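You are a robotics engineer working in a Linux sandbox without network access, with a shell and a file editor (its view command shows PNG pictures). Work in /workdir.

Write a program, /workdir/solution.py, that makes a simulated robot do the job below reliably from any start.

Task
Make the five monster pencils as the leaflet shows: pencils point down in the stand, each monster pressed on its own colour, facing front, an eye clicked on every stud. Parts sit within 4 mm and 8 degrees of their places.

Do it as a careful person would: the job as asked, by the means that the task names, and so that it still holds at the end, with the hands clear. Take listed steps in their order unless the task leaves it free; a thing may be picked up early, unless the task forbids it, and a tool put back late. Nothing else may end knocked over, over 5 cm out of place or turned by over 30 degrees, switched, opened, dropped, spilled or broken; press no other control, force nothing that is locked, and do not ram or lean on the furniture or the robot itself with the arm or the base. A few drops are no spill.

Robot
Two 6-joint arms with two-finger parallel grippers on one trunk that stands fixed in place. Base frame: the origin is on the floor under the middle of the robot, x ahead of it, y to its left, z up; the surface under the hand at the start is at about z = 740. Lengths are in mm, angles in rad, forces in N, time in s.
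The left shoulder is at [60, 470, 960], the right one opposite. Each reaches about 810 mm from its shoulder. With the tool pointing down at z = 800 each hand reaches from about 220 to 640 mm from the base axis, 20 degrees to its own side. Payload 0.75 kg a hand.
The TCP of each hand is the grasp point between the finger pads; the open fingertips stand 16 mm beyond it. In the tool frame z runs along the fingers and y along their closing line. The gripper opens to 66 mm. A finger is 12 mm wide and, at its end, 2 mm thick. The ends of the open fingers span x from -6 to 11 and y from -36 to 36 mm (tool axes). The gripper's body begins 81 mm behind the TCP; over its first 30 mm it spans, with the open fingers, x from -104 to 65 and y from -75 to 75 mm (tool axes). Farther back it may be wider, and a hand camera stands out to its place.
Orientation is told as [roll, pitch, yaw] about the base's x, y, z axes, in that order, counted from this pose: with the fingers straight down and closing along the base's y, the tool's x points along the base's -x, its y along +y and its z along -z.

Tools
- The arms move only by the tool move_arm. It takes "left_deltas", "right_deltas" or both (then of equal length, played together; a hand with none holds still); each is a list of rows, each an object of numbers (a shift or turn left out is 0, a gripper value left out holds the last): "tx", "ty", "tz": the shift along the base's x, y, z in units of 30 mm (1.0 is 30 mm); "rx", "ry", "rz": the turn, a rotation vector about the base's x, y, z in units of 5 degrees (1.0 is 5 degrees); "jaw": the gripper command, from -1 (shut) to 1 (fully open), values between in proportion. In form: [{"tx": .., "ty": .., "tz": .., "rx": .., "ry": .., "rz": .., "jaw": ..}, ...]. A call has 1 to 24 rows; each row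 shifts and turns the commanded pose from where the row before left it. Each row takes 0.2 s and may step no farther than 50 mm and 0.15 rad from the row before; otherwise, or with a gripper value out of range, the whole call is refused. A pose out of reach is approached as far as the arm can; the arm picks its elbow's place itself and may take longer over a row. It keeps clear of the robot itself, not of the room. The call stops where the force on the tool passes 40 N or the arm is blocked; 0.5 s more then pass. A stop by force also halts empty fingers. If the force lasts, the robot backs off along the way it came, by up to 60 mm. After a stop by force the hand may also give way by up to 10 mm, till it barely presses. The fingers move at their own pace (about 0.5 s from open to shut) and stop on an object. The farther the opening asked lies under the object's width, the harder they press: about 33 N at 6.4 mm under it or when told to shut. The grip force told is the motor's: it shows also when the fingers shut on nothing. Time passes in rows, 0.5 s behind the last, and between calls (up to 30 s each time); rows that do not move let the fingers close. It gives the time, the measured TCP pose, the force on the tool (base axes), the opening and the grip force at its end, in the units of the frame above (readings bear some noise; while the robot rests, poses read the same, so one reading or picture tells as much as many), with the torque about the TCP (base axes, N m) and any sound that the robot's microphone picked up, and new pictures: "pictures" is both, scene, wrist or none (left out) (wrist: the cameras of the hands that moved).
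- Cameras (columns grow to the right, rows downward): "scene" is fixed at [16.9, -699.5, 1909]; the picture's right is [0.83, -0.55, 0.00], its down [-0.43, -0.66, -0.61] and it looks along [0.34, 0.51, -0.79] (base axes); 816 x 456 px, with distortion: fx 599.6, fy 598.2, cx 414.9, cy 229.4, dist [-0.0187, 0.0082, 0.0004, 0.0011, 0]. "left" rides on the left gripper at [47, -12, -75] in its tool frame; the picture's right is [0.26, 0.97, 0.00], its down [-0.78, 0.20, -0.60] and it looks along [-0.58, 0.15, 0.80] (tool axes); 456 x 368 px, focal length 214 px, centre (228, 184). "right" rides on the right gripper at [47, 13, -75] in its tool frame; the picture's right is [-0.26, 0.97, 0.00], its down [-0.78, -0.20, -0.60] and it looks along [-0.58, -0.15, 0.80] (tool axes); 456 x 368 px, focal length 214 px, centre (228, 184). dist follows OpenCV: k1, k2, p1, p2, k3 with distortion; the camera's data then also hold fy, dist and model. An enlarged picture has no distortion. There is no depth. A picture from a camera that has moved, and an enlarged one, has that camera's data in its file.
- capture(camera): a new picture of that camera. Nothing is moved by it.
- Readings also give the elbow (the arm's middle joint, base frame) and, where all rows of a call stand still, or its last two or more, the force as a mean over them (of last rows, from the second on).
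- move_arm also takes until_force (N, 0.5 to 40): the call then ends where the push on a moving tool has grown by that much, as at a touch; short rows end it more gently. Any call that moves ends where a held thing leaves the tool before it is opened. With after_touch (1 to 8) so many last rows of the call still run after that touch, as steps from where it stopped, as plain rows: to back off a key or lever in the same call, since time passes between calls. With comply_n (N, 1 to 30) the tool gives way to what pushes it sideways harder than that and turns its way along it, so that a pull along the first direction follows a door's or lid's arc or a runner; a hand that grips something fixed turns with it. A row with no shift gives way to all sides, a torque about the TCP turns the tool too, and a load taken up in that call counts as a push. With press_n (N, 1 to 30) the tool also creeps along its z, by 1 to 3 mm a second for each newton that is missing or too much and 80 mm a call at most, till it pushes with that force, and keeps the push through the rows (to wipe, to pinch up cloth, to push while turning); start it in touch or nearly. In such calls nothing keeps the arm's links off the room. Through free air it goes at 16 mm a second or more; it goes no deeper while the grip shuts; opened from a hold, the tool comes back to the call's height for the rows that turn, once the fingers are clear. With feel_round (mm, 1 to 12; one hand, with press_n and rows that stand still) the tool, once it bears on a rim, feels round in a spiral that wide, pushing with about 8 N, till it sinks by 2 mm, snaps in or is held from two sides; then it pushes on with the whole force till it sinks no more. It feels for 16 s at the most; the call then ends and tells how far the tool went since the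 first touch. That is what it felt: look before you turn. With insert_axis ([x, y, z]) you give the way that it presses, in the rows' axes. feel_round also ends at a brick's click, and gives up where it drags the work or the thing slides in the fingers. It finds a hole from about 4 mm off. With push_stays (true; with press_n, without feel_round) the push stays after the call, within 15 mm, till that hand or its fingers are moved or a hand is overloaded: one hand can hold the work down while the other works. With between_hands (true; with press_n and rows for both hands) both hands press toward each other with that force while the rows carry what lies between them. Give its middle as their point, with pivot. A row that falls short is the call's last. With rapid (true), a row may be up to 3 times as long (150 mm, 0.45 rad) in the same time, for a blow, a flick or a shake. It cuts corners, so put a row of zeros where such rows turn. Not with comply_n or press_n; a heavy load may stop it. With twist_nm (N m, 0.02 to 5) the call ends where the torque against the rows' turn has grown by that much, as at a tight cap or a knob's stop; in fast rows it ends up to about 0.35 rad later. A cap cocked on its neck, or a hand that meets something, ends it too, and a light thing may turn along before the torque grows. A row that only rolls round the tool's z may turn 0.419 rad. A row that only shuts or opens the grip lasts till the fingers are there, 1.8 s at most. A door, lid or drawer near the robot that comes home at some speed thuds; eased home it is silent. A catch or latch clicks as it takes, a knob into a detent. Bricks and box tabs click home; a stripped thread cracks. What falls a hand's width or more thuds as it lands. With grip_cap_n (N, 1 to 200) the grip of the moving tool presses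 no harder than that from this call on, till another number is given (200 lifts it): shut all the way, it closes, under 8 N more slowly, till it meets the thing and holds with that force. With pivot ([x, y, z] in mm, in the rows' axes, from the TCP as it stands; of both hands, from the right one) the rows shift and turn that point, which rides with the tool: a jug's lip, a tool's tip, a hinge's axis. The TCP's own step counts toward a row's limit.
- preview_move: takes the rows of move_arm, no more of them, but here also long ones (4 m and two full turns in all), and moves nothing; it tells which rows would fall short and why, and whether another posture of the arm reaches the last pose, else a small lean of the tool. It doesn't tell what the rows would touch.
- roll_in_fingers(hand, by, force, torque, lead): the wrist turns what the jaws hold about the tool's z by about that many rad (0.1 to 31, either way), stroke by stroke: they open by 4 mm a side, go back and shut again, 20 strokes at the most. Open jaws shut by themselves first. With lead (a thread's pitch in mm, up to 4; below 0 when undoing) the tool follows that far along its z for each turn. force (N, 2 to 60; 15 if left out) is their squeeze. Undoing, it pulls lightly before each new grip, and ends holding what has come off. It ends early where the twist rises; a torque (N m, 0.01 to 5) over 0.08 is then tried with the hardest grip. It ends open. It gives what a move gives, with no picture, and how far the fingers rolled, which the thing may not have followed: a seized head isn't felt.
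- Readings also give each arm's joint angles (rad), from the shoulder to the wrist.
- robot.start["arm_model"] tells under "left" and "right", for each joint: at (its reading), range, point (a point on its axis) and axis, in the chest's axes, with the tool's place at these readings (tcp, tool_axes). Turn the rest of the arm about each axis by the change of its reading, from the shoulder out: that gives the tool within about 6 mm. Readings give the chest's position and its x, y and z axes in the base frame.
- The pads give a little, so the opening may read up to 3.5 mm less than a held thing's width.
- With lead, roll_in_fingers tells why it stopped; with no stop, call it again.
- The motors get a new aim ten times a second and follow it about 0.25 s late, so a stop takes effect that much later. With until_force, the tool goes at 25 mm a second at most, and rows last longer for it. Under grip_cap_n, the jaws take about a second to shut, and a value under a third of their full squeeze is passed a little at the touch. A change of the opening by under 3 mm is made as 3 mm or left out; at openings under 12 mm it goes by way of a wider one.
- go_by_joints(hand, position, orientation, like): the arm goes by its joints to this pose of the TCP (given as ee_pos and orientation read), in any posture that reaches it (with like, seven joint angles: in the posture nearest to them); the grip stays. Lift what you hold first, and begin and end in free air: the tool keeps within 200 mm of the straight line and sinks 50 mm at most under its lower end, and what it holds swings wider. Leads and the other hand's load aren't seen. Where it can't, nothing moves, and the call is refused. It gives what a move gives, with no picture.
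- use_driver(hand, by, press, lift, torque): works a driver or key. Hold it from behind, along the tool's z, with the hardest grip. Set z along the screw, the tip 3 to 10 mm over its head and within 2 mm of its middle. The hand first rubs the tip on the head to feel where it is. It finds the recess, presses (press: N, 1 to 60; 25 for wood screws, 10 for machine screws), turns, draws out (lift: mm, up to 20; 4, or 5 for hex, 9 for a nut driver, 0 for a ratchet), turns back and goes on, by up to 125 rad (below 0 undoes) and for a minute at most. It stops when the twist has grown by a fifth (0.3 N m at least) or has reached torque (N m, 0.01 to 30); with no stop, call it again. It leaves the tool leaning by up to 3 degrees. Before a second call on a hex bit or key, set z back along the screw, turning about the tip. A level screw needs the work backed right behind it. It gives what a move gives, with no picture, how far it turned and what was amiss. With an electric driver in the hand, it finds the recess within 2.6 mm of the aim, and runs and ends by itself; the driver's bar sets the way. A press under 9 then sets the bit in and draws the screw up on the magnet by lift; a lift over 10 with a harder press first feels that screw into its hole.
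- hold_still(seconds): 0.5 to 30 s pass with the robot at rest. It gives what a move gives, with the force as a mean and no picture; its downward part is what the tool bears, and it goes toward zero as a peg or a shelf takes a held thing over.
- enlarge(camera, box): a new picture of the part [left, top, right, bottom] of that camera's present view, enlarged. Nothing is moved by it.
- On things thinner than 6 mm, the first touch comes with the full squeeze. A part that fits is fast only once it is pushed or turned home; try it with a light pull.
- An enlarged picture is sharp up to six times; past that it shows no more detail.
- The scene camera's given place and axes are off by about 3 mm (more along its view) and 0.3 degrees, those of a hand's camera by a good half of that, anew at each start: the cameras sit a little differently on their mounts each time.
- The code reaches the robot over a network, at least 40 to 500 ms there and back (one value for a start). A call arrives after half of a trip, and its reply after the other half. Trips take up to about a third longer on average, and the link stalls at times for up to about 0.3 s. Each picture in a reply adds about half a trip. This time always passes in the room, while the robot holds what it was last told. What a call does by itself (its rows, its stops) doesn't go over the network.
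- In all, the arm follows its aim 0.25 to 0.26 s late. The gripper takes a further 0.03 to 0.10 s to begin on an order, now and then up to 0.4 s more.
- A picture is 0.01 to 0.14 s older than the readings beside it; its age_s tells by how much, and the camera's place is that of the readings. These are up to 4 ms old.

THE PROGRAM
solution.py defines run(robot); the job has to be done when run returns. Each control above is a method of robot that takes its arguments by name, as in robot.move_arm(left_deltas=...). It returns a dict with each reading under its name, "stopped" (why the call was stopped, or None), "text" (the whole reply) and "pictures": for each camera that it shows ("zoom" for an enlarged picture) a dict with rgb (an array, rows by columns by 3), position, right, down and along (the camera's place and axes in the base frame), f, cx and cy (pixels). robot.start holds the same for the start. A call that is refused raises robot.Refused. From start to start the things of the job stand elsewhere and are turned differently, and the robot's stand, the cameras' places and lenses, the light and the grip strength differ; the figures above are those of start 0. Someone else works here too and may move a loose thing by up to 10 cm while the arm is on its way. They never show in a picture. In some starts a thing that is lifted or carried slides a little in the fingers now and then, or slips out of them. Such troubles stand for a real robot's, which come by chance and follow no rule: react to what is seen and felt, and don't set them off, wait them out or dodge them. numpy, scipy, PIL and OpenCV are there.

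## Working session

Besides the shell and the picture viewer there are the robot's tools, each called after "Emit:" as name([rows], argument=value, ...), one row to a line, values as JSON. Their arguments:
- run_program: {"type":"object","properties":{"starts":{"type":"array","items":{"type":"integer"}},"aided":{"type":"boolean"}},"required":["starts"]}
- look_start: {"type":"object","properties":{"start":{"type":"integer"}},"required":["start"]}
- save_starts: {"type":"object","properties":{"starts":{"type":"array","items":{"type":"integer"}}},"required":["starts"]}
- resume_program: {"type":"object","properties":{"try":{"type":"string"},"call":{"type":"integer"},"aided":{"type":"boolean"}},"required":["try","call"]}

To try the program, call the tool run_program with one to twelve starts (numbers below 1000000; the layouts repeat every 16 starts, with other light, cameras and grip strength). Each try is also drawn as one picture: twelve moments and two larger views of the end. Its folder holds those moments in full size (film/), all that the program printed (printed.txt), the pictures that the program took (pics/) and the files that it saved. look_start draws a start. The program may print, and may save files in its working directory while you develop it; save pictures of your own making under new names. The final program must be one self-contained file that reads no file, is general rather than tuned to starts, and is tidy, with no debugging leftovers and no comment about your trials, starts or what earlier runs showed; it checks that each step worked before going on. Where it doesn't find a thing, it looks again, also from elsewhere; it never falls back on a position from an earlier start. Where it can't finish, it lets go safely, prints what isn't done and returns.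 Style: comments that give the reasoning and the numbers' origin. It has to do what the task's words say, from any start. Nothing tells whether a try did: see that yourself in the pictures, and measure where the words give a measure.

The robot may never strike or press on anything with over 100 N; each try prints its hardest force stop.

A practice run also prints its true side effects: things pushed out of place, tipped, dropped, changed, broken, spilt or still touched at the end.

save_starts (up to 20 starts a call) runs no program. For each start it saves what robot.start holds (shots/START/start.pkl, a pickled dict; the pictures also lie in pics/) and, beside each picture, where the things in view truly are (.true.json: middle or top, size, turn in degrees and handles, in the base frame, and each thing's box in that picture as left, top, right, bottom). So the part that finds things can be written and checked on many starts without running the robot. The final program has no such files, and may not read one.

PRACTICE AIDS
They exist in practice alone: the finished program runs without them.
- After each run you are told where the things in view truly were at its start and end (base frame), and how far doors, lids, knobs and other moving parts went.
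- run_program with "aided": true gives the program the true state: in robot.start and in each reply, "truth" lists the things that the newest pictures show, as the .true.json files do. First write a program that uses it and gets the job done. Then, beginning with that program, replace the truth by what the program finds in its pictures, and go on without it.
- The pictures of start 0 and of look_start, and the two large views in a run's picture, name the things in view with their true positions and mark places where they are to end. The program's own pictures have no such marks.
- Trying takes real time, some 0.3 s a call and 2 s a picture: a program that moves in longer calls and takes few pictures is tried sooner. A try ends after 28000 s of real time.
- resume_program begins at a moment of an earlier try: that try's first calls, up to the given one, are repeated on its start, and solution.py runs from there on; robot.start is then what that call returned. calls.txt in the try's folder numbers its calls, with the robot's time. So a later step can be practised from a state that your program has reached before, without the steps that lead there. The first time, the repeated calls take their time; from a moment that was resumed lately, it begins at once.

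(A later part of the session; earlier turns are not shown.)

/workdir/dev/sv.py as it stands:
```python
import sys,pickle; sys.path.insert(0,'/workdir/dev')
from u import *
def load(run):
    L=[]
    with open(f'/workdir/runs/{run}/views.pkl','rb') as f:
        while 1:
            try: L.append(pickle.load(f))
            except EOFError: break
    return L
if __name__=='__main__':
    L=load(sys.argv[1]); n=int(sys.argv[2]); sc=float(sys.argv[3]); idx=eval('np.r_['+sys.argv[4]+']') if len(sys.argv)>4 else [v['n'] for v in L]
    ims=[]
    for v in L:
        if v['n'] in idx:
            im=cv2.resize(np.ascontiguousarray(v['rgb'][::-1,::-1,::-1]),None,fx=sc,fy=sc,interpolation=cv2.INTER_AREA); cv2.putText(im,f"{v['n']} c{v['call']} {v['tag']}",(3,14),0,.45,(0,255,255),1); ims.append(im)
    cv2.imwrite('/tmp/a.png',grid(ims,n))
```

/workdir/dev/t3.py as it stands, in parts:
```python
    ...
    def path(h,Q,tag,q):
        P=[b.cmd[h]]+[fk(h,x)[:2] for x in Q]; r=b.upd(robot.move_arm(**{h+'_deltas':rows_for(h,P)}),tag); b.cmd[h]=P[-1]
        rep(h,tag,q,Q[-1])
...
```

```bash
cd /workdir; grep -v -E "travel|face|lift " runs/029_start7/o.txt | sed -n '/== orange$/,$p' | cut -c1-150
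```

```text
== orange
   monster [ 430.3 -314.5  790.7] -3.02 scores 0.71 0.5 0.13 miss 0.18
  choose orange monster right az 90.0 tilt 34.0 slant 0.0 cost 1.14 1.14 None
   twice [ 429.9 -314.   812.8] dz 0.11 miss 0.31 scores 0.43 0.67
   settle right 0 [0.8 0.2 0.8] [ 0.1 -0.3  0.3]
   settle right 5 [-0.4 -0.1  0.6] [-0.2  0.2  0.6]
   gripped orange monster 30.0 [-0.2  0.4 -0.6] [-0.5 -0.  -0.7] ('T', array([ 1.9,  3. , -1.2]), 1, 1)
   lifted [ 0.3 -0.5 51.2] ('T', array([ 2.2,  3.5, -1. ]), 1, 0)
   yaw 0.0
   twice [418.9  22.9 928.1] dz 0.06 miss 0.14 scores 0.68 0.57
   hover [ -5.1  -0.1 125.1] ('T', array([ 0.3,  4. , -2.2]), 1, 1) ([422.0, 20.0, 842.0], 0.0, 2)
    down [ 0.1 -1.4  2.3] [-0.4 -0.2  0.3] lag -5.34 [6.1 7.  2.5]
    down [-0.9 -0.7  2.3] [-0.5 -0.   0. ] lag -2.8 [0.8 0.6 1.4]
    down [-0.8 -0.3  2.5] [-0.4 -0.1 -0. ] lag -1.42 [-4.1 -5.4 -0.9]
    down [0.  0.5 2.8] [-0.2 -0.3 -0.1] lag -0.06 [-3.7 -5.   0.2]
   BLOCKED
   twice [418.9  22.8 928. ] dz -0.07 miss 0.02 scores 0.69 0.58
   hover [ -5.1  -0.2 125. ] ('T', array([ 0.4,  4.1, -1.8]), 1, 1) ([422.0, 20.0, 842.0], 0.0, 2)
    down [-0.5  0.2  6.1] [-0.3 -0.   0.3] lag -4.3 [3.5 4.4 2.4]
    down [ 0.7 -0.1  5.8] [-0.4 -0.2 -0.1] lag -1.36 [4.1 2.1 2.3]
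    down [-0.3 -0.4  5.4] [-0.5  0.1 -0.1] lag -1.34 [-1.5 -2.1 -0.2]
    down [-0.8 -0.1  5. ] [-0.6  0.1 -0.1] lag -0.23 [ 0.4 -1.8  2.5]
    down [-0.6  0.3  3.2] [-0.5  0.1 -0.2] lag -0.38 [3.4 2.  3.1]
    down [-0.1 -0.6  1.1] [-0.7 -0.4  0.2] lag -0.13 [2.8 2.4 2.3]
    down [-0.7 -0.2  0.9] [-0.7 -0.1 -0.1] lag 1.16 [-1.8 -2.7  1.7]
    down [-0.7  0.2 -1.8] [-0.9 -0.  -0.1] lag 0.75 [-5.3 -7.3  0. ]
    down [-0.1  0.5 -2.2] [-0.8 -0.1 -0.2] lag 1.86 [-3.5 -4.1  1.7]
    down [ 0.3 -0.3 -7.5] [-1.4 -0.1 -0.1] lag 0.46 [-7.7 -8.7 -0.6]
    press [-0.6  1.  -9.5] [-0.4  0.5  0.1] lag 0.69 [-8.2 -8.3 -0.9]
    press [ -0.2   0.6 -14.3] [-0.6  0.9  0.4] lag -0.29 [-10.2 -10.4  -1.2]
    press [  1.3   0.9 -15.9] [-0.6  0.5  0.6] lag 1.39 [-0.2  0.   3.4]
    press [  0.8   0.2 -23.5] [-1.1  1.1  0.3] lag 0.44 [-3.3 -2.4  1.2]
    press [  1.1   0.4 -26.4] [-1.2  1.2  0.4] lag 1.44 [ 1.2 -0.2  4.1]
    press [  0.3   1.4 -27.1] [-0.9  1.1  0.9] lag 3.44 [-5.4 -4.9  5.1]
    >> 391 heard: snap
    press [  3.2   3.1 -28.3] [-0.1  0.9  0.3] lag 5.93 [ 4.4  2.8 14.2]
   CLICK [  3.2   3.1 -28.3]
   relaxed [  3.6   0.4 -27.4] [-1.4 -1.4 -0.6]
   left [425.7  23.2 927.6] 0.7 ([432.0, 20.0, 929.0], -1.0, 3)
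CHECKPOINT orange 395
== blue0
   monster [430.6 -40.4 926.9] 3.36 scores 0.95 0.42 0.39 miss 0.43
   eye [ 333.6 -222.7  756.7] -36.66 scores 0.82 0.64 9.44
  choose white eye right az 20.0 tilt 15.0 slant 0.0 cost 2.34 2.34 None
   twice [ 333.3 -222.   758. ] dz 1.32 miss 0.21 scores 0.79 0.86
   settle right 0 [ 0.8  0.6 -1.1] [-0.1  0.3 -0.2]
   settle right 0 [-0.4  0.  -0.5] [ 0.4 -0.   0.4]
   gripped white eye 17.1 [ 0.5 -0.1  0.4] [ 1.4 -1.2 -0.1] ('T', array([ 1.3,  0. , -1. ]), -3, 0)
   lifted [ 0.3  0.2 50.1] ('T', array([ 1.6,  1.2, -0.9]), -2, 0)
   twice [429.9 -40.2 949.8] dz 0.84 miss 0.05 scores 0.78 0.82
   held ball [0.4 0.1 0.2] 0.17 ('T', array([ 1. ,  3.1, -1.5]), -2, 1) ([429.0, -44.0, 929.0], 2.0, 2) stud [429.9 -40.2 949.8]
    down [-0.3  0.7 13.9] [-0.2  0.2 -0.2] lag 6.7 [ -8.3 -11.4  -2.8]
    down [ 0.   0.2 13.8] [-0.4  0.1  0.2] lag 8.4 [-1.1 -3.5  1.6]
    down [ 0.3 -0.5  9.2] [-1.   0.2 -0.4] lag 6.81 [-7.2 -9.8 -3.4]
    down [-0.4  0.1  8.8] [-0.9  0.3 -0.3] lag 6.74 [-1.2 -1.8  1. ]
    down [-0.5  0.1  8.6] [-1.   0.3 -0.2] lag 6.95 [1.6 0.8 3.9]
    down [-0.4  0.2  8.6] [-1.   0.3 -0.2] lag 6.75 [-5.3 -6.9 -1.5]
    down [-0.4  0.4  8.5] [-0.9  0.3 -0.2] lag 6.83 [-4.8 -5.6 -1.6]
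    down [ 0.8 -0.5  8.4] [-1.3 -0.1 -0.2] lag 8.25 [-1.2 -1.   1.1]
    down [0.1 0.  5.7] [-1.4  0.1 -0.7] lag 8.09 [-4.6 -6.8 -0.7]
    down [-0.4  0.4  3.1] [-1.6  0.4 -0.3] lag 8.04 [-4.8 -6.7 -0.5]
    down [-0.2  0.1  2.9] [-1.6  0.3 -0.4] lag 9.49 [1.8 1.3 3.7]
    down [-0.1  0.1  0.6] [-1.7  0.3 -0.4] lag 11.02 [2.4 3.3 5. ]
    down [0.6 0.3 0.4] [-1.7  0.1 -0.9] lag 11.81 [ -8.6 -10.6   1.1]
    down [0.6 0.3 0.3] [-1.9  0.2 -0.8] lag 11.95 [ -7.6 -10.6   0.8]
    down [0.1 0.8 0.1] [-2.   0.1 -0.6] lag 13.27 [-5.1 -9.4  4.6]
    down [ 0.6  0.3 -0.1] [-2.3 -0.2 -0.5] lag 14.63 [-2.8 -5.3  7.4]
   at ('T', array([ 0.9,  2.5, -1.3]), -2, 2)
    >> 439 heard: snap
    press [ 1.4  1.  -1. ] [-1.3  0.9 -1. ] lag 16.62 [-6.4 -9.4  9.2]
   CLICK [ 1.4  1.  -1. ]
   relaxed [ 1.2  0.7 -0.9] [ 9.1 10.7  7.5] 17.1
   left ('T', array([ 3.7,  3.6, -2.1]), -3, 2) ([428.0, -43.0, 929.0], 1.0, 2) ([428.0, -43.0, 961.0], 5.0, 2)
CHECKPOINT blue0 443
== red0
   monster [ 418.6 -106.4  926.4] 7.27 scores 0.69 0.35 0.35 miss 0.02
   eye [ 330.9 -107.   756.7] -162.57 scores 1.1 0.53 9.38
  choose white eye right az 20.0 tilt 15.0 slant 3.84 cost 3.03 3.03 None
   twice [ 330.9 -107.2  757.7] dz 0.97 miss 0.19 scores 0.58 0.66
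   settle right 0 [-0.1 -0.7 -1.1] [-0.2  0.1  0.1]
   settle right 2 [0.3 0.2 0.4] [ 0.  -0.3  0.1]
   gripped white eye 17.5 [ 0.3 -0.1 -0.5] [-0.1 -0.  -0.1] ('T', array([-0.1,  1.8, -1.3]), -358, 0)
   lifted [ 0.7 -1.1 46.8] ('T', array([-0.5,  1.6, -1.6]), -357, 1)
   twice [417.1 -95.6 949.2] dz 0.73 miss 0.01 scores 0.87 0.81
   held ball [ 1.4 -0.1  0.7] 0.15 ('T', array([ 2.3,  3.1, -1. ]), 3, 2) ([418.0, -110.0, 929.0], 5.0, 3) stud [417.1 -95.6 949.2]
    down [ 0.7  0.7 15.4] [0.3 0.4 0. ] lag 5.63 [-5.5 -5.5 -1.6]
    down [ 0.3  0.2 13.1] [-0.1  0.7  0.5] lag 6.02 [-4.  -3.1 -1.3]
    down [-0.3 -0.8 10. ] [-0.5  1.1 -0.3] lag 5.32 [-6.2 -5.6 -2. ]
    down [-0.3 -1.  10.3] [-0.6  1.1 -0. ] lag 5.35 [-7.2 -8.3 -2.6]
    down [ 0.5 -0.3  8.9] [-0.7  1.2 -0. ] lag 4.95 [-6.7 -8.6 -3.1]
    down [-0.5  1.   8.8] [-0.4  1.5  0.4] lag 4.89 [-4.6 -5.2 -1.2]
    down [0.3 0.  8.1] [-0.7  1.5  0.2] lag 4.12 [-7.6 -9.  -3.8]
    down [ 0.7 -0.3  6. ] [-0.8  1.6 -0. ] lag 4.47 [-6.  -7.  -1.7]
    down [ 0.8 -0.4  5.9] [-0.8  1.7 -0.2] lag 6.24 [-0.7 -0.4  1.9]
    down [-1.1  1.   2.3] [-0.7  2.4 -0.1] lag 5.62 [-3.1 -2.9  0.9]
    down [-0.  -0.1  1.2] [-1.   2.4 -0.1] lag 6.02 [-8.4 -8.3 -1. ]
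    down [ 1.6 -0.5  0.7] [-1.3  2.2 -0.1] lag 6.61 [-6.5 -7.9  0.6]
    down [ 1.7 -0.6  0.6] [-1.3  2.2 -0.1] lag 8.43 [-0.8 -1.2  5.3]
    down [-0.2  1.2  0.1] [-1.4  2.1  0. ] lag 9.97 [-0.8 -1.8  7.5]
    down [0.5 0.3 0.2] [-1.7  1.8  0.1] lag 11.94 [-0.9 -1.   7.9]
   at ('T', array([ 2.1,  3.4, -1. ]), 3, 2)
    >> 494 heard: snap
    press [ 1.1  1.2 -1.1] [-1.9  1.5 -0.3] lag 13.98 [-3.4 -4.6 10.6]
   CLICK [ 1.1  1.2 -1.1]
   relaxed [ 2.6  1.1 -0.8] [7.9 7.2 6.4] 17.5
   left ('T', array([ 5. ,  3.1, -1.9]), 3, 2) ([419.0, -108.0, 929.0], 5.0, 2) ([416.0, -97.0, 961.0], 4.0, 2)
CHECKPOINT red0 498
== red1
   eye [ 337.8 -294.2  756.7] -19.25 scores 0.83 0.65 9.26
  choose white eye right az 10.0 tilt 15.0 slant 0.0 cost 3.95 3.95 None
   twice [ 337.6 -293.8  758.3] dz 1.55 miss 0.13 scores 0.66 0.8
   settle right 0 [-0.2  0.5  0.9] [-0.1 -0.1 -0.1]
   settle right 3 [-0.1 -0.3  0.7] [ 0.1  0.4 -0.3]
   gripped white eye 17.5 [-0.1 -0.3 -0.7] [-0.1  0.5 -1. ] ('T', array([ 2.6,  2.2, -0.7]), 1, 0)
   lifted [ 1.9  2.  52.9] ('T', array([ 3.5,  1.2, -0.9]), 1, 0)
   twice [ 420.7 -115.7  949.1] dz 0.65 miss 0.02 scores 0.68 0.82
   held ball [ 1.3 -0.1  0.6] 0.21 ('T', array([ 2.3,  3.3, -1.3]), 1, 1) ([419.0, -108.0, 929.0], 5.0, 2) stud [ 420.7 -115.7  949.1]
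    down [-0.1  0.5 10.5] [-0.1 -0.2 -0.1] lag 8.12 [1.5 0.5 4.1]
    down [-0.3 -0.2  4.8] [-0.8  0.1 -0.2] lag 6.07 [-3.5 -6.  -0.9]
    down [-0.2 -0.1  3.3] [-0.9  0.2 -0.2] lag 6.73 [-1.8 -1.9  2. ]
    down [0.2 0.4 2.7] [-0.8  0.1 -0.2] lag 8.14 [ 0.5 -0.3  3.8]
    down [-0.2  0.2  2. ] [-0.8  0.3 -0.6] lag 9.65 [-3.2 -3.5  4. ]
    down [-0.1  0.5  1.6] [-0.9  0.3 -0.3] lag 10.8 [-5.  -6.4  4.1]
    down [0.9 0.5 1.2] [-1.1  0.  -0.2] lag 12.26 [-5.1 -5.7  6.3]
    down [0.7 0.7 1. ] [-1.1  0.1 -0.2] lag 13.95 [ 0.3  1.1 13. ]
   at ('T', array([ 2.5,  2.6, -1.3]), 1, 1)
    press [-0.2  1.7  0.6] [-0.7  0.4 -0.5] lag 17.62 [-5.1 -5.1 12.8]
    press [0.3 1.1 0.5] [-0.6  0.6 -0.5] lag 21.57 [-0.9  0.1 19.6]
    >> 536 heard: snap
    press [1.4 1.2 0.3] [-0.5  0.5  0. ] lag 25.23 [-2.8 -2.6 19.8]
   CLICK [1.4 1.2 0.3]
   relaxed [0.9 0.3 0.2] [7.8 7.9 7.2] 17.1
    >> 538 heard: pop
   left False ([418.0, -107.0, 973.0], 6.0, 4) ([417.0, -116.0, 1006.0], 6.0, 2)
CHECKPOINT red1 540
== orange0
    >> 541 heard: thud, thud
   monster [436.2  24.4 926.9] 1.44 scores 0.38 0.38 0.13 miss 0.01
   eye [ 333.6 -170.2  756.7] -17.0 scores 0.7 0.63 9.44
  choose white eye right az 20.0 tilt 35.0 slant 0.0 cost 3.92 3.92 None
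   twice [ 333.2 -170.1  758.4] dz 1.65 miss 0.1 scores 0.92 0.95
   settle right 0 [-0.4  1.2  1.3] [-0.2 -0.3  0.4]
   settle right 2 [0.  0.  0.1] [ 0.7  0.3 -0.2]
   gripped white eye 17.1 [-0.1  0.  -0.1] [ 0.1 -0.  -0.2] ('T', array([ 2.2,  1.9, -0.6]), -2, 0)
   lifted [-2.4 -0.2 49.6] ('T', array([ 1.8,  1.7, -1. ]), -2, 0)
   twice [435.8  35.2 949. ] dz 0.11 miss 0.02 scores 0.52 0.45
   held ball [-1.9  0.  -0.9] 0.26 ('T', array([ 1. ,  3. , -1.5]), -2, 1) ([434.0, 21.0, 929.0], -1.0, 4) stud [435.8  35.2 949. ]
    down [-0.5 -0.6  8. ] [-0.8  0.2  0. ] lag 4.11 [ -6.6 -11.6  -3.1]
    down [-0.   0.   8.4] [-0.5  0.1 -0.1] lag 4.14 [-3.6 -6.9 -0.6]
    down [0.2 0.7 6.3] [-0.3  0.1 -0.4] lag 4.4 [ -6.9 -12.7  -2. ]
    down [0.9 0.4 5.3] [-0.4  0.  -0.5] lag 4.94 [-1.9 -2.2  1.1]
    down [0.5 0.2 3.5] [-0.4  0.2 -0.7] lag 5.72 [1.7 2.  4.2]
    down [0.2 0.2 3.2] [-0.6  0.2 -0.5] lag 7.06 [-2.2 -3.   4.2]
    down [0.1 0.9 2.6] [-0.6  0.1 -0.4] lag 8.22 [-3.7 -7.2  4.6]
    down [0.1 0.7 2.5] [-0.6 -0.  -0.4] lag 9.46 [-0.6 -1.   7.3]
   at ('T', array([ 1. ,  3.5, -1.6]), -2, 1)
    press [0.6 0.5 2.4] [-0.6  0.  -0.7] lag 11.22 [ -5.2 -10.8   7.4]
    press [1.1 0.2 1.9] [-0.8 -0.1 -0.7] lag 13.44 [-2.5 -5.6 10.1]
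    >> 583 heard: snap
    press [1.  1.4 1.4] [-0.6 -0.2 -0.6] lag 15.54 [ 0.9 -0.8 14.4]
   CLICK [1.  1.4 1.4]
   relaxed [0.2 3.  1.2] [ 6.4 13.   6.9] 17.1
   left ('T', array([ 0. ,  2.7, -1.9]), -2, 4) ([433.0, 24.0, 929.0], -2.0, 4) ([435.0, 35.0, 960.0], 4.0, 4)
CHECKPOINT orange0 587
== orange1
   eye [ 278.4 -196.1  756.7] 39.68 scores 0.55 0.65 9.35
  choose white eye right az 150.0 tilt 15.0 slant 0.0 cost 6.85 inf (array([304. , -57. , 756.7]), np.float64(150.0))
   twice [ 278.3 -197.1  758. ] dz 1.3 miss 0.15 scores 0.7 0.75
   settle right 1 [0.7 0.2 0.9] [-0.2 -0.4  0.4]
   settle right 5 [0.6 1.4 1.2] [ 0.1 -0.2 -0.1]
   gripped white eye 17.5 [ 0.5 -1.3 -1.4] [-1.2 -0.7 -0. ] ('T', array([ 1.3,  2.9, -2. ]), 0, 1)
   lifted [ 0.2  1.8 51.8] ('T', array([ 0.5,  2.7, -2.2]), 0, 1)
    down [ 0.3  0.8 13.4] [ 0.5 -0.2  0.1] lag 5.48 [-3.3 -4.6  2.5]
    down [ 0.2  0.7 10.2] [ 0.3 -0.   0.1] lag 4.24 [-4.5 -7.9  2.7]
    down [0.  0.2 8.3] [ 0.2  0.1 -0. ] lag 4.77 [-3.8 -6.6  2.2]
    down [-0.2 -0.5  5.9] [-0.   0.2 -0.1] lag 4.58 [-4.8 -7.8  4.3]
    down [-0.3 -0.7  3.9] [-0.2  0.2 -0.1] lag 4.73 [-4.6 -8.4  2.3]
    down [-0.   0.   2.3] [-0.1  0.3 -0.1] lag 4.62 [-5.2 -9.4  2.7]
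    down [0.4 0.4 1.3] [-0.1  0.2 -0.1] lag 5.72 [-4.1 -6.3  4. ]
    down [ 0.5  0.7 -0.7] [-0.1  0.4 -0.2] lag 5.34 [-4.8 -7.9  3. ]
    down [ 0.6  0.8 -0.8] [-0.1  0.4 -0.3] lag 7.09 [-4.2 -7.2  5.8]
    down [ 0.8  0.9 -0.7] [-0.4  0.4 -0.4] lag 7.68 [-2.7 -6.4  9.4]
    down [ 0.8  0.9 -0.8] [-0.4  0.4 -0.2] lag 9.71 [-2.8 -4.9 10.7]
   eye [305.5 -53.5 755.9] 172.04 scores 0.81 0.59 9.87
  choose white eye right az 10.0 tilt 15.0 slant 0.0 cost 7.06 inf (array([329. , -97. , 756.7]), np.float64(-90.0))
   twice [305.2 -53.6 757.2] dz 1.34 miss 0.03 scores 0.38 0.56
   settle right 0 [ 0.2  0.4 -1.9] [ 0.3  0.  -0.1]
   settle right 3 [-0.6 -0.2  0.1] [-0.6  0.   0.1]
   gripped white eye 17.5 [-0.6  0.2  0. ] [-0.6 -0.   0.7] ('T', array([-0.8,  1.4, -2.8]), 0, 0)
   lifted [-0.3 -0.6 45.3] ('T', array([-1.1,  1.8, -2.5]), 1, 1)
    down [2.  2.3 9.8] [ 0.4 -0.  -0.3] lag 3.47 [-0.7 -0.9  3. ]
    down [ 0.9 -0.   7. ] [-0.3  0.3 -0.3] lag 3.03 [-2.5 -4.1  2.3]
    down [-0.1 -1.1  3.4] [-0.6  0.6 -0.2] lag 2.02 [-0.3 -1.5  2.6]
    down [-0.1 -0.1  1.9] [-0.6  0.5 -0.1] lag 2.23 [-4.3 -7.1  4.7]
    down [0.4 1.2 0.5] [-0.3  0.4 -0.1] lag 3.39 [-2.7 -5.6  5.1]
    down [ 0.9  1.8 -0.5] [-0.2  0.1 -0.2] lag 4.96 [0.2 0.1 8.2]
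    down [ 0.9  1.6 -0.5] [-0.3 -0.  -0.1] lag 7.4 [ 0.  -0.6 10.4]
   eye [328.9 -95.8 756.2] -92.87 scores 0.76 0.69 9.42
  choose white eye right az 10.0 tilt 25.0 slant 0.0 cost 3.95 3.95 None
   twice [328.9 -94.6 759.2] dz 3.02 miss 0.1 scores 0.68 0.79
   settle right 2 [0.2 0.4 0.1] [ 0.2 -0.5  0.1]
   settle right 1 [-0.3  0.2  0.5] [ 0.2 -0.   0.1]
   gripped white eye 17.5 [ 0.  -0.3 -0.5] [ 0.1 -0.3 -1.1] ('T', array([-0.1,  1.4,  0.2]), -358, 0)
   lifted [-1.2  0.  47. ] ('T', array([0.7, 1.4, 0.2]), -358, 0)
   twice [436.3  17.8 949. ] dz 0.07 miss 0.18 scores 0.62 0.7
   held ball [-0.5  0.3 -0.2] 0.09 ('T', array([ 1.3,  2.9, -0.4]), 2, 1) ([434.0, 24.0, 929.0], -1.0, 5) stud [436.3  17.8 949. ]
    down [-1.1 -0.3 14.4] [ 0.1 -0.1 -0.5] lag 16.65 [ -8.1 -14.8  -4.3]
    down [ 0.5  0.2 14. ] [-0.3 -0.5 -0.5] lag 14.85 [0.2 0.9 2.7]
    down [-0.2 -0.7  9.1] [-0.7 -0.3 -0.4] lag 16.1 [2.9 4.6 4.5]
    down [-0.5 -0.4 12.4] [-0.7 -0.3 -0.4] lag 15.55 [ -9.2 -15.5  -4.1]
    down [-0.3  0.1 10.6] [-0.8 -0.3 -0.4] lag 15.61 [ -7.9 -13.7  -3. ]
    down [-0.5  0.4  8.3] [-0.8 -0.3 -0.3] lag 17.2 [2. 5. 4.]
    down [-0.1  0.2  8.3] [-0.7 -0.3 -0.6] lag 17.17 [ -7.2 -11.8  -3.6]
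    down [0.2 0.1 5.7] [-1.  -0.2 -0.7] lag 16.67 [ -8.2 -13.1  -3.3]
    down [ 0.4 -0.2  4.3] [-1.2 -0.3 -0.7] lag 17.29 [ -6.9 -11.3  -1.7]
    down [ 0.8 -0.2  3.8] [-1.2 -0.4 -0.9] lag 17.7 [ -7.  -12.9  -1. ]
    down [ 1.1 -0.   3.5] [-1.3 -0.3 -1. ] lag 17.74 [ -6.4 -13.4  -0.4]
    down [0.2 0.6 3.1] [-1.2 -0.1 -0.7] lag 18.96 [-4.3 -6.9  3.5]
    down [-0.  -0.2  2.9] [-1.5  0.1 -1. ] lag 18.51 [ -8.3 -14.6   1.4]
    down [-0.1 -0.   2.8] [-1.3  0.1 -1.3] lag 19.79 [ -6.5 -12.    3.5]
    down [ 0.  -0.   2.7] [-1.4  0.1 -1.1] lag 21.04 [-1.6 -2.8  8.7]
    down [1.2 0.9 2.7] [-1.3 -0.1 -1. ] lag 21.53 [ -6.  -12.3   7. ]
    down [0.9 0.4 2.5] [-1.4 -0.  -1.2] lag 21.93 [ 0.6 -1.6 11.8]
    >> 702 heard: snap
    down [0.9 0.4 1.7] [-1.5 -0.  -1.2] lag 23.42 [ 6.9  9.4 19.2]
   at ('T', array([ 0.9,  3.1, -0. ]), 2, 1)
   CLICK [0.9 0.4 1.7]
   relaxed [ 0.3 -0.8  1.7] [ 8.2 14.   9.3] 17.1
   left False ([431.0, 23.0, 972.0], 2.0, 4) ([431.0, 14.0, 1004.0], 0.0, 2)
CHECKPOINT orange1 707
```

```bash
cd /workdir; python3 - <<'E'
import sys; sys.path.insert(0,'dev'); from sv import load
L=load('029_start7'); print([(v['n'],v['call'],v['tag']) for v in L if v['n']>28])
E
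python3 dev/sv.py 029_start7 4 0.72 '38:42,50:54,60:64,91:95'
```

```text
[(29, 361, 'orange'), (30, 370, 'orange'), (31, 372, 'orange'), (32, 373, 'orange'), (33, 395, 'orange'), (34, 398, 'blue0'), (35, 400, 'blue0'), (36, 403, 'blue0'), (37, 406, 'blue0'), (38, 408, 'blue0'), (39, 411, 'blue0'), (40, 414, 'blue0'), (41, 417, 'blue0'), (42, 419, 'blue0'), (43, 420, 'blue0'), (44, 438, 'blue0'), (45, 443, 'blue0'), (46, 446, 'red0'), (47, 449, 'red0'), (48, 453, 'red0'), (49, 457, 'red0'), (50, 460, 'red0'), (51, 465, 'red0'), (52, 468, 'red0'), (53, 473, 'red0'), (54, 475, 'red0'), (55, 476, 'red0'), (56, 493, 'red0'), (57, 498, 'red0'), (58, 501, 'red1'), (59, 504, 'red1'), (60, 506, 'red1'), (61, 512, 'red1'), (62, 515, 'red1'), (63, 519, 'red1'), (64, 522, 'red1'), (65, 523, 'red1'), (66, 533, 'red1'), (67, 540, 'red1'), (68, 544, 'orange0'), (69, 546, 'orange0'), (70, 550, 'orange0'), (71, 553, 'orange0'), (72, 555, 'orange0'), (73, 560, 'orange0'), (74, 563, 'orange0'), (75, 567, 'orange0'), (76, 569, 'orange0'), (77, 570, 'orange0'), (78, 580, 'orange0'), (79, 587, 'orange0'), (80, 591, 'orange1'), (81, 595, 'orange1'), (82, 597, 'orange1'), (83, 606, 'orange1'), (84, 609, 'orange1'), (85, 629, 'orange1'), (86, 634, 'orange1'), (87, 636, 'orange1'), (88, 642, 'orange1'), (89, 645, 'orange1'), (90, 661, 'orange1'), (91, 665, 'orange1'), (92, 667, 'orange1'), (93, 673, 'orange1'), (94, 676, 'orange1'), (95, 679, 'orange1'), (96, 682, 'orange1'), (97, 683, 'orange1'), (98, 703, 'orange1'), (99, 707, 'orange1')]
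```

View /tmp/a.png

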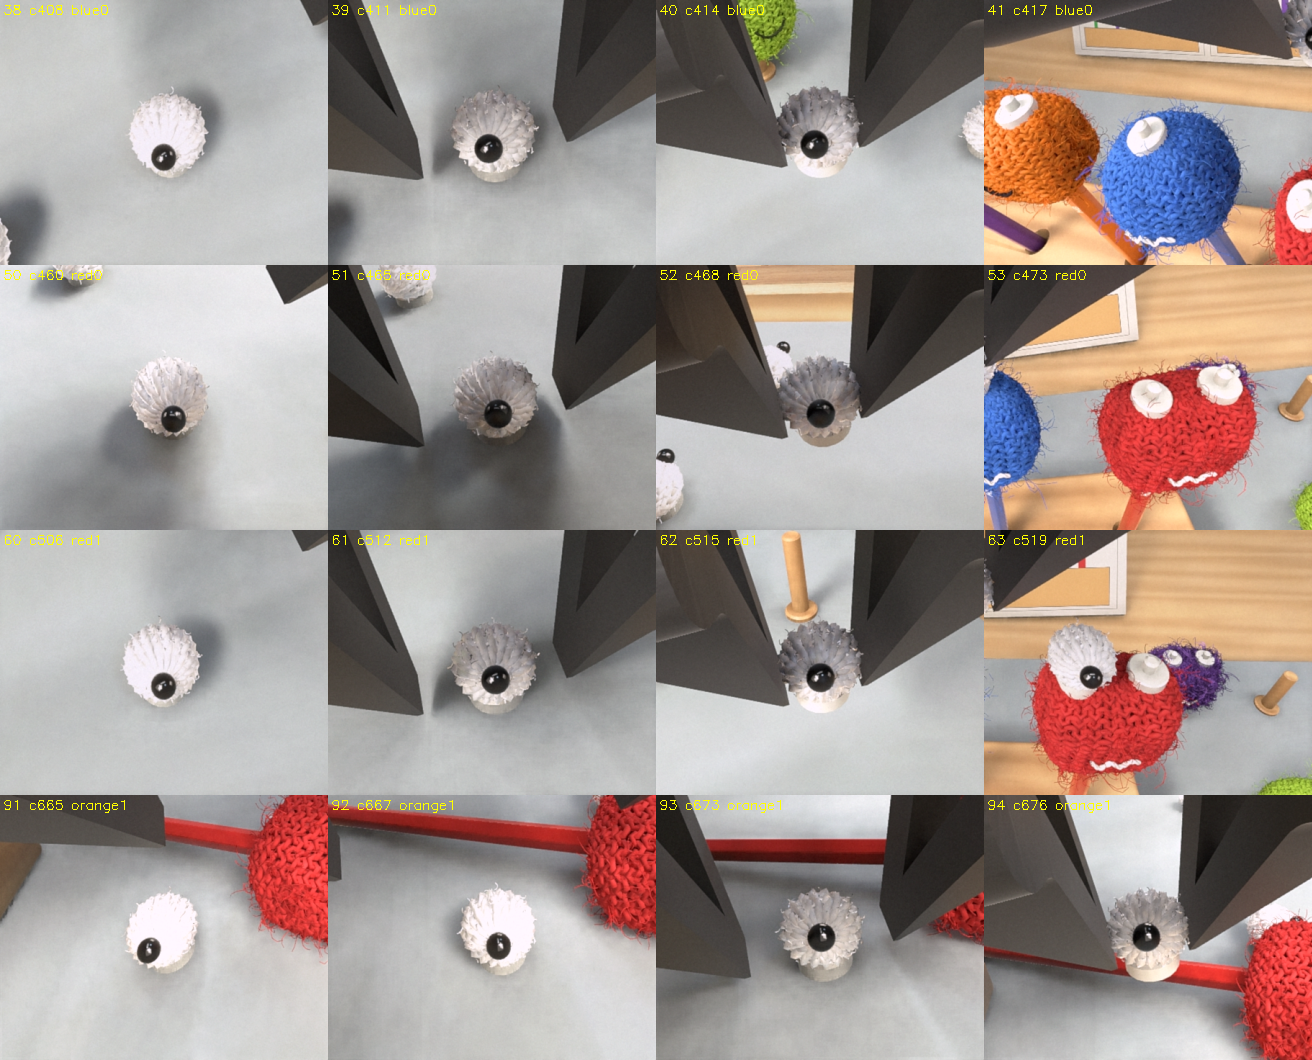

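```bash
cd /workdir; python3 dev/sv.py 029_start7 4 0.75 '56,57,66,67,78,79,98,99'
```

```text
(no output)
```

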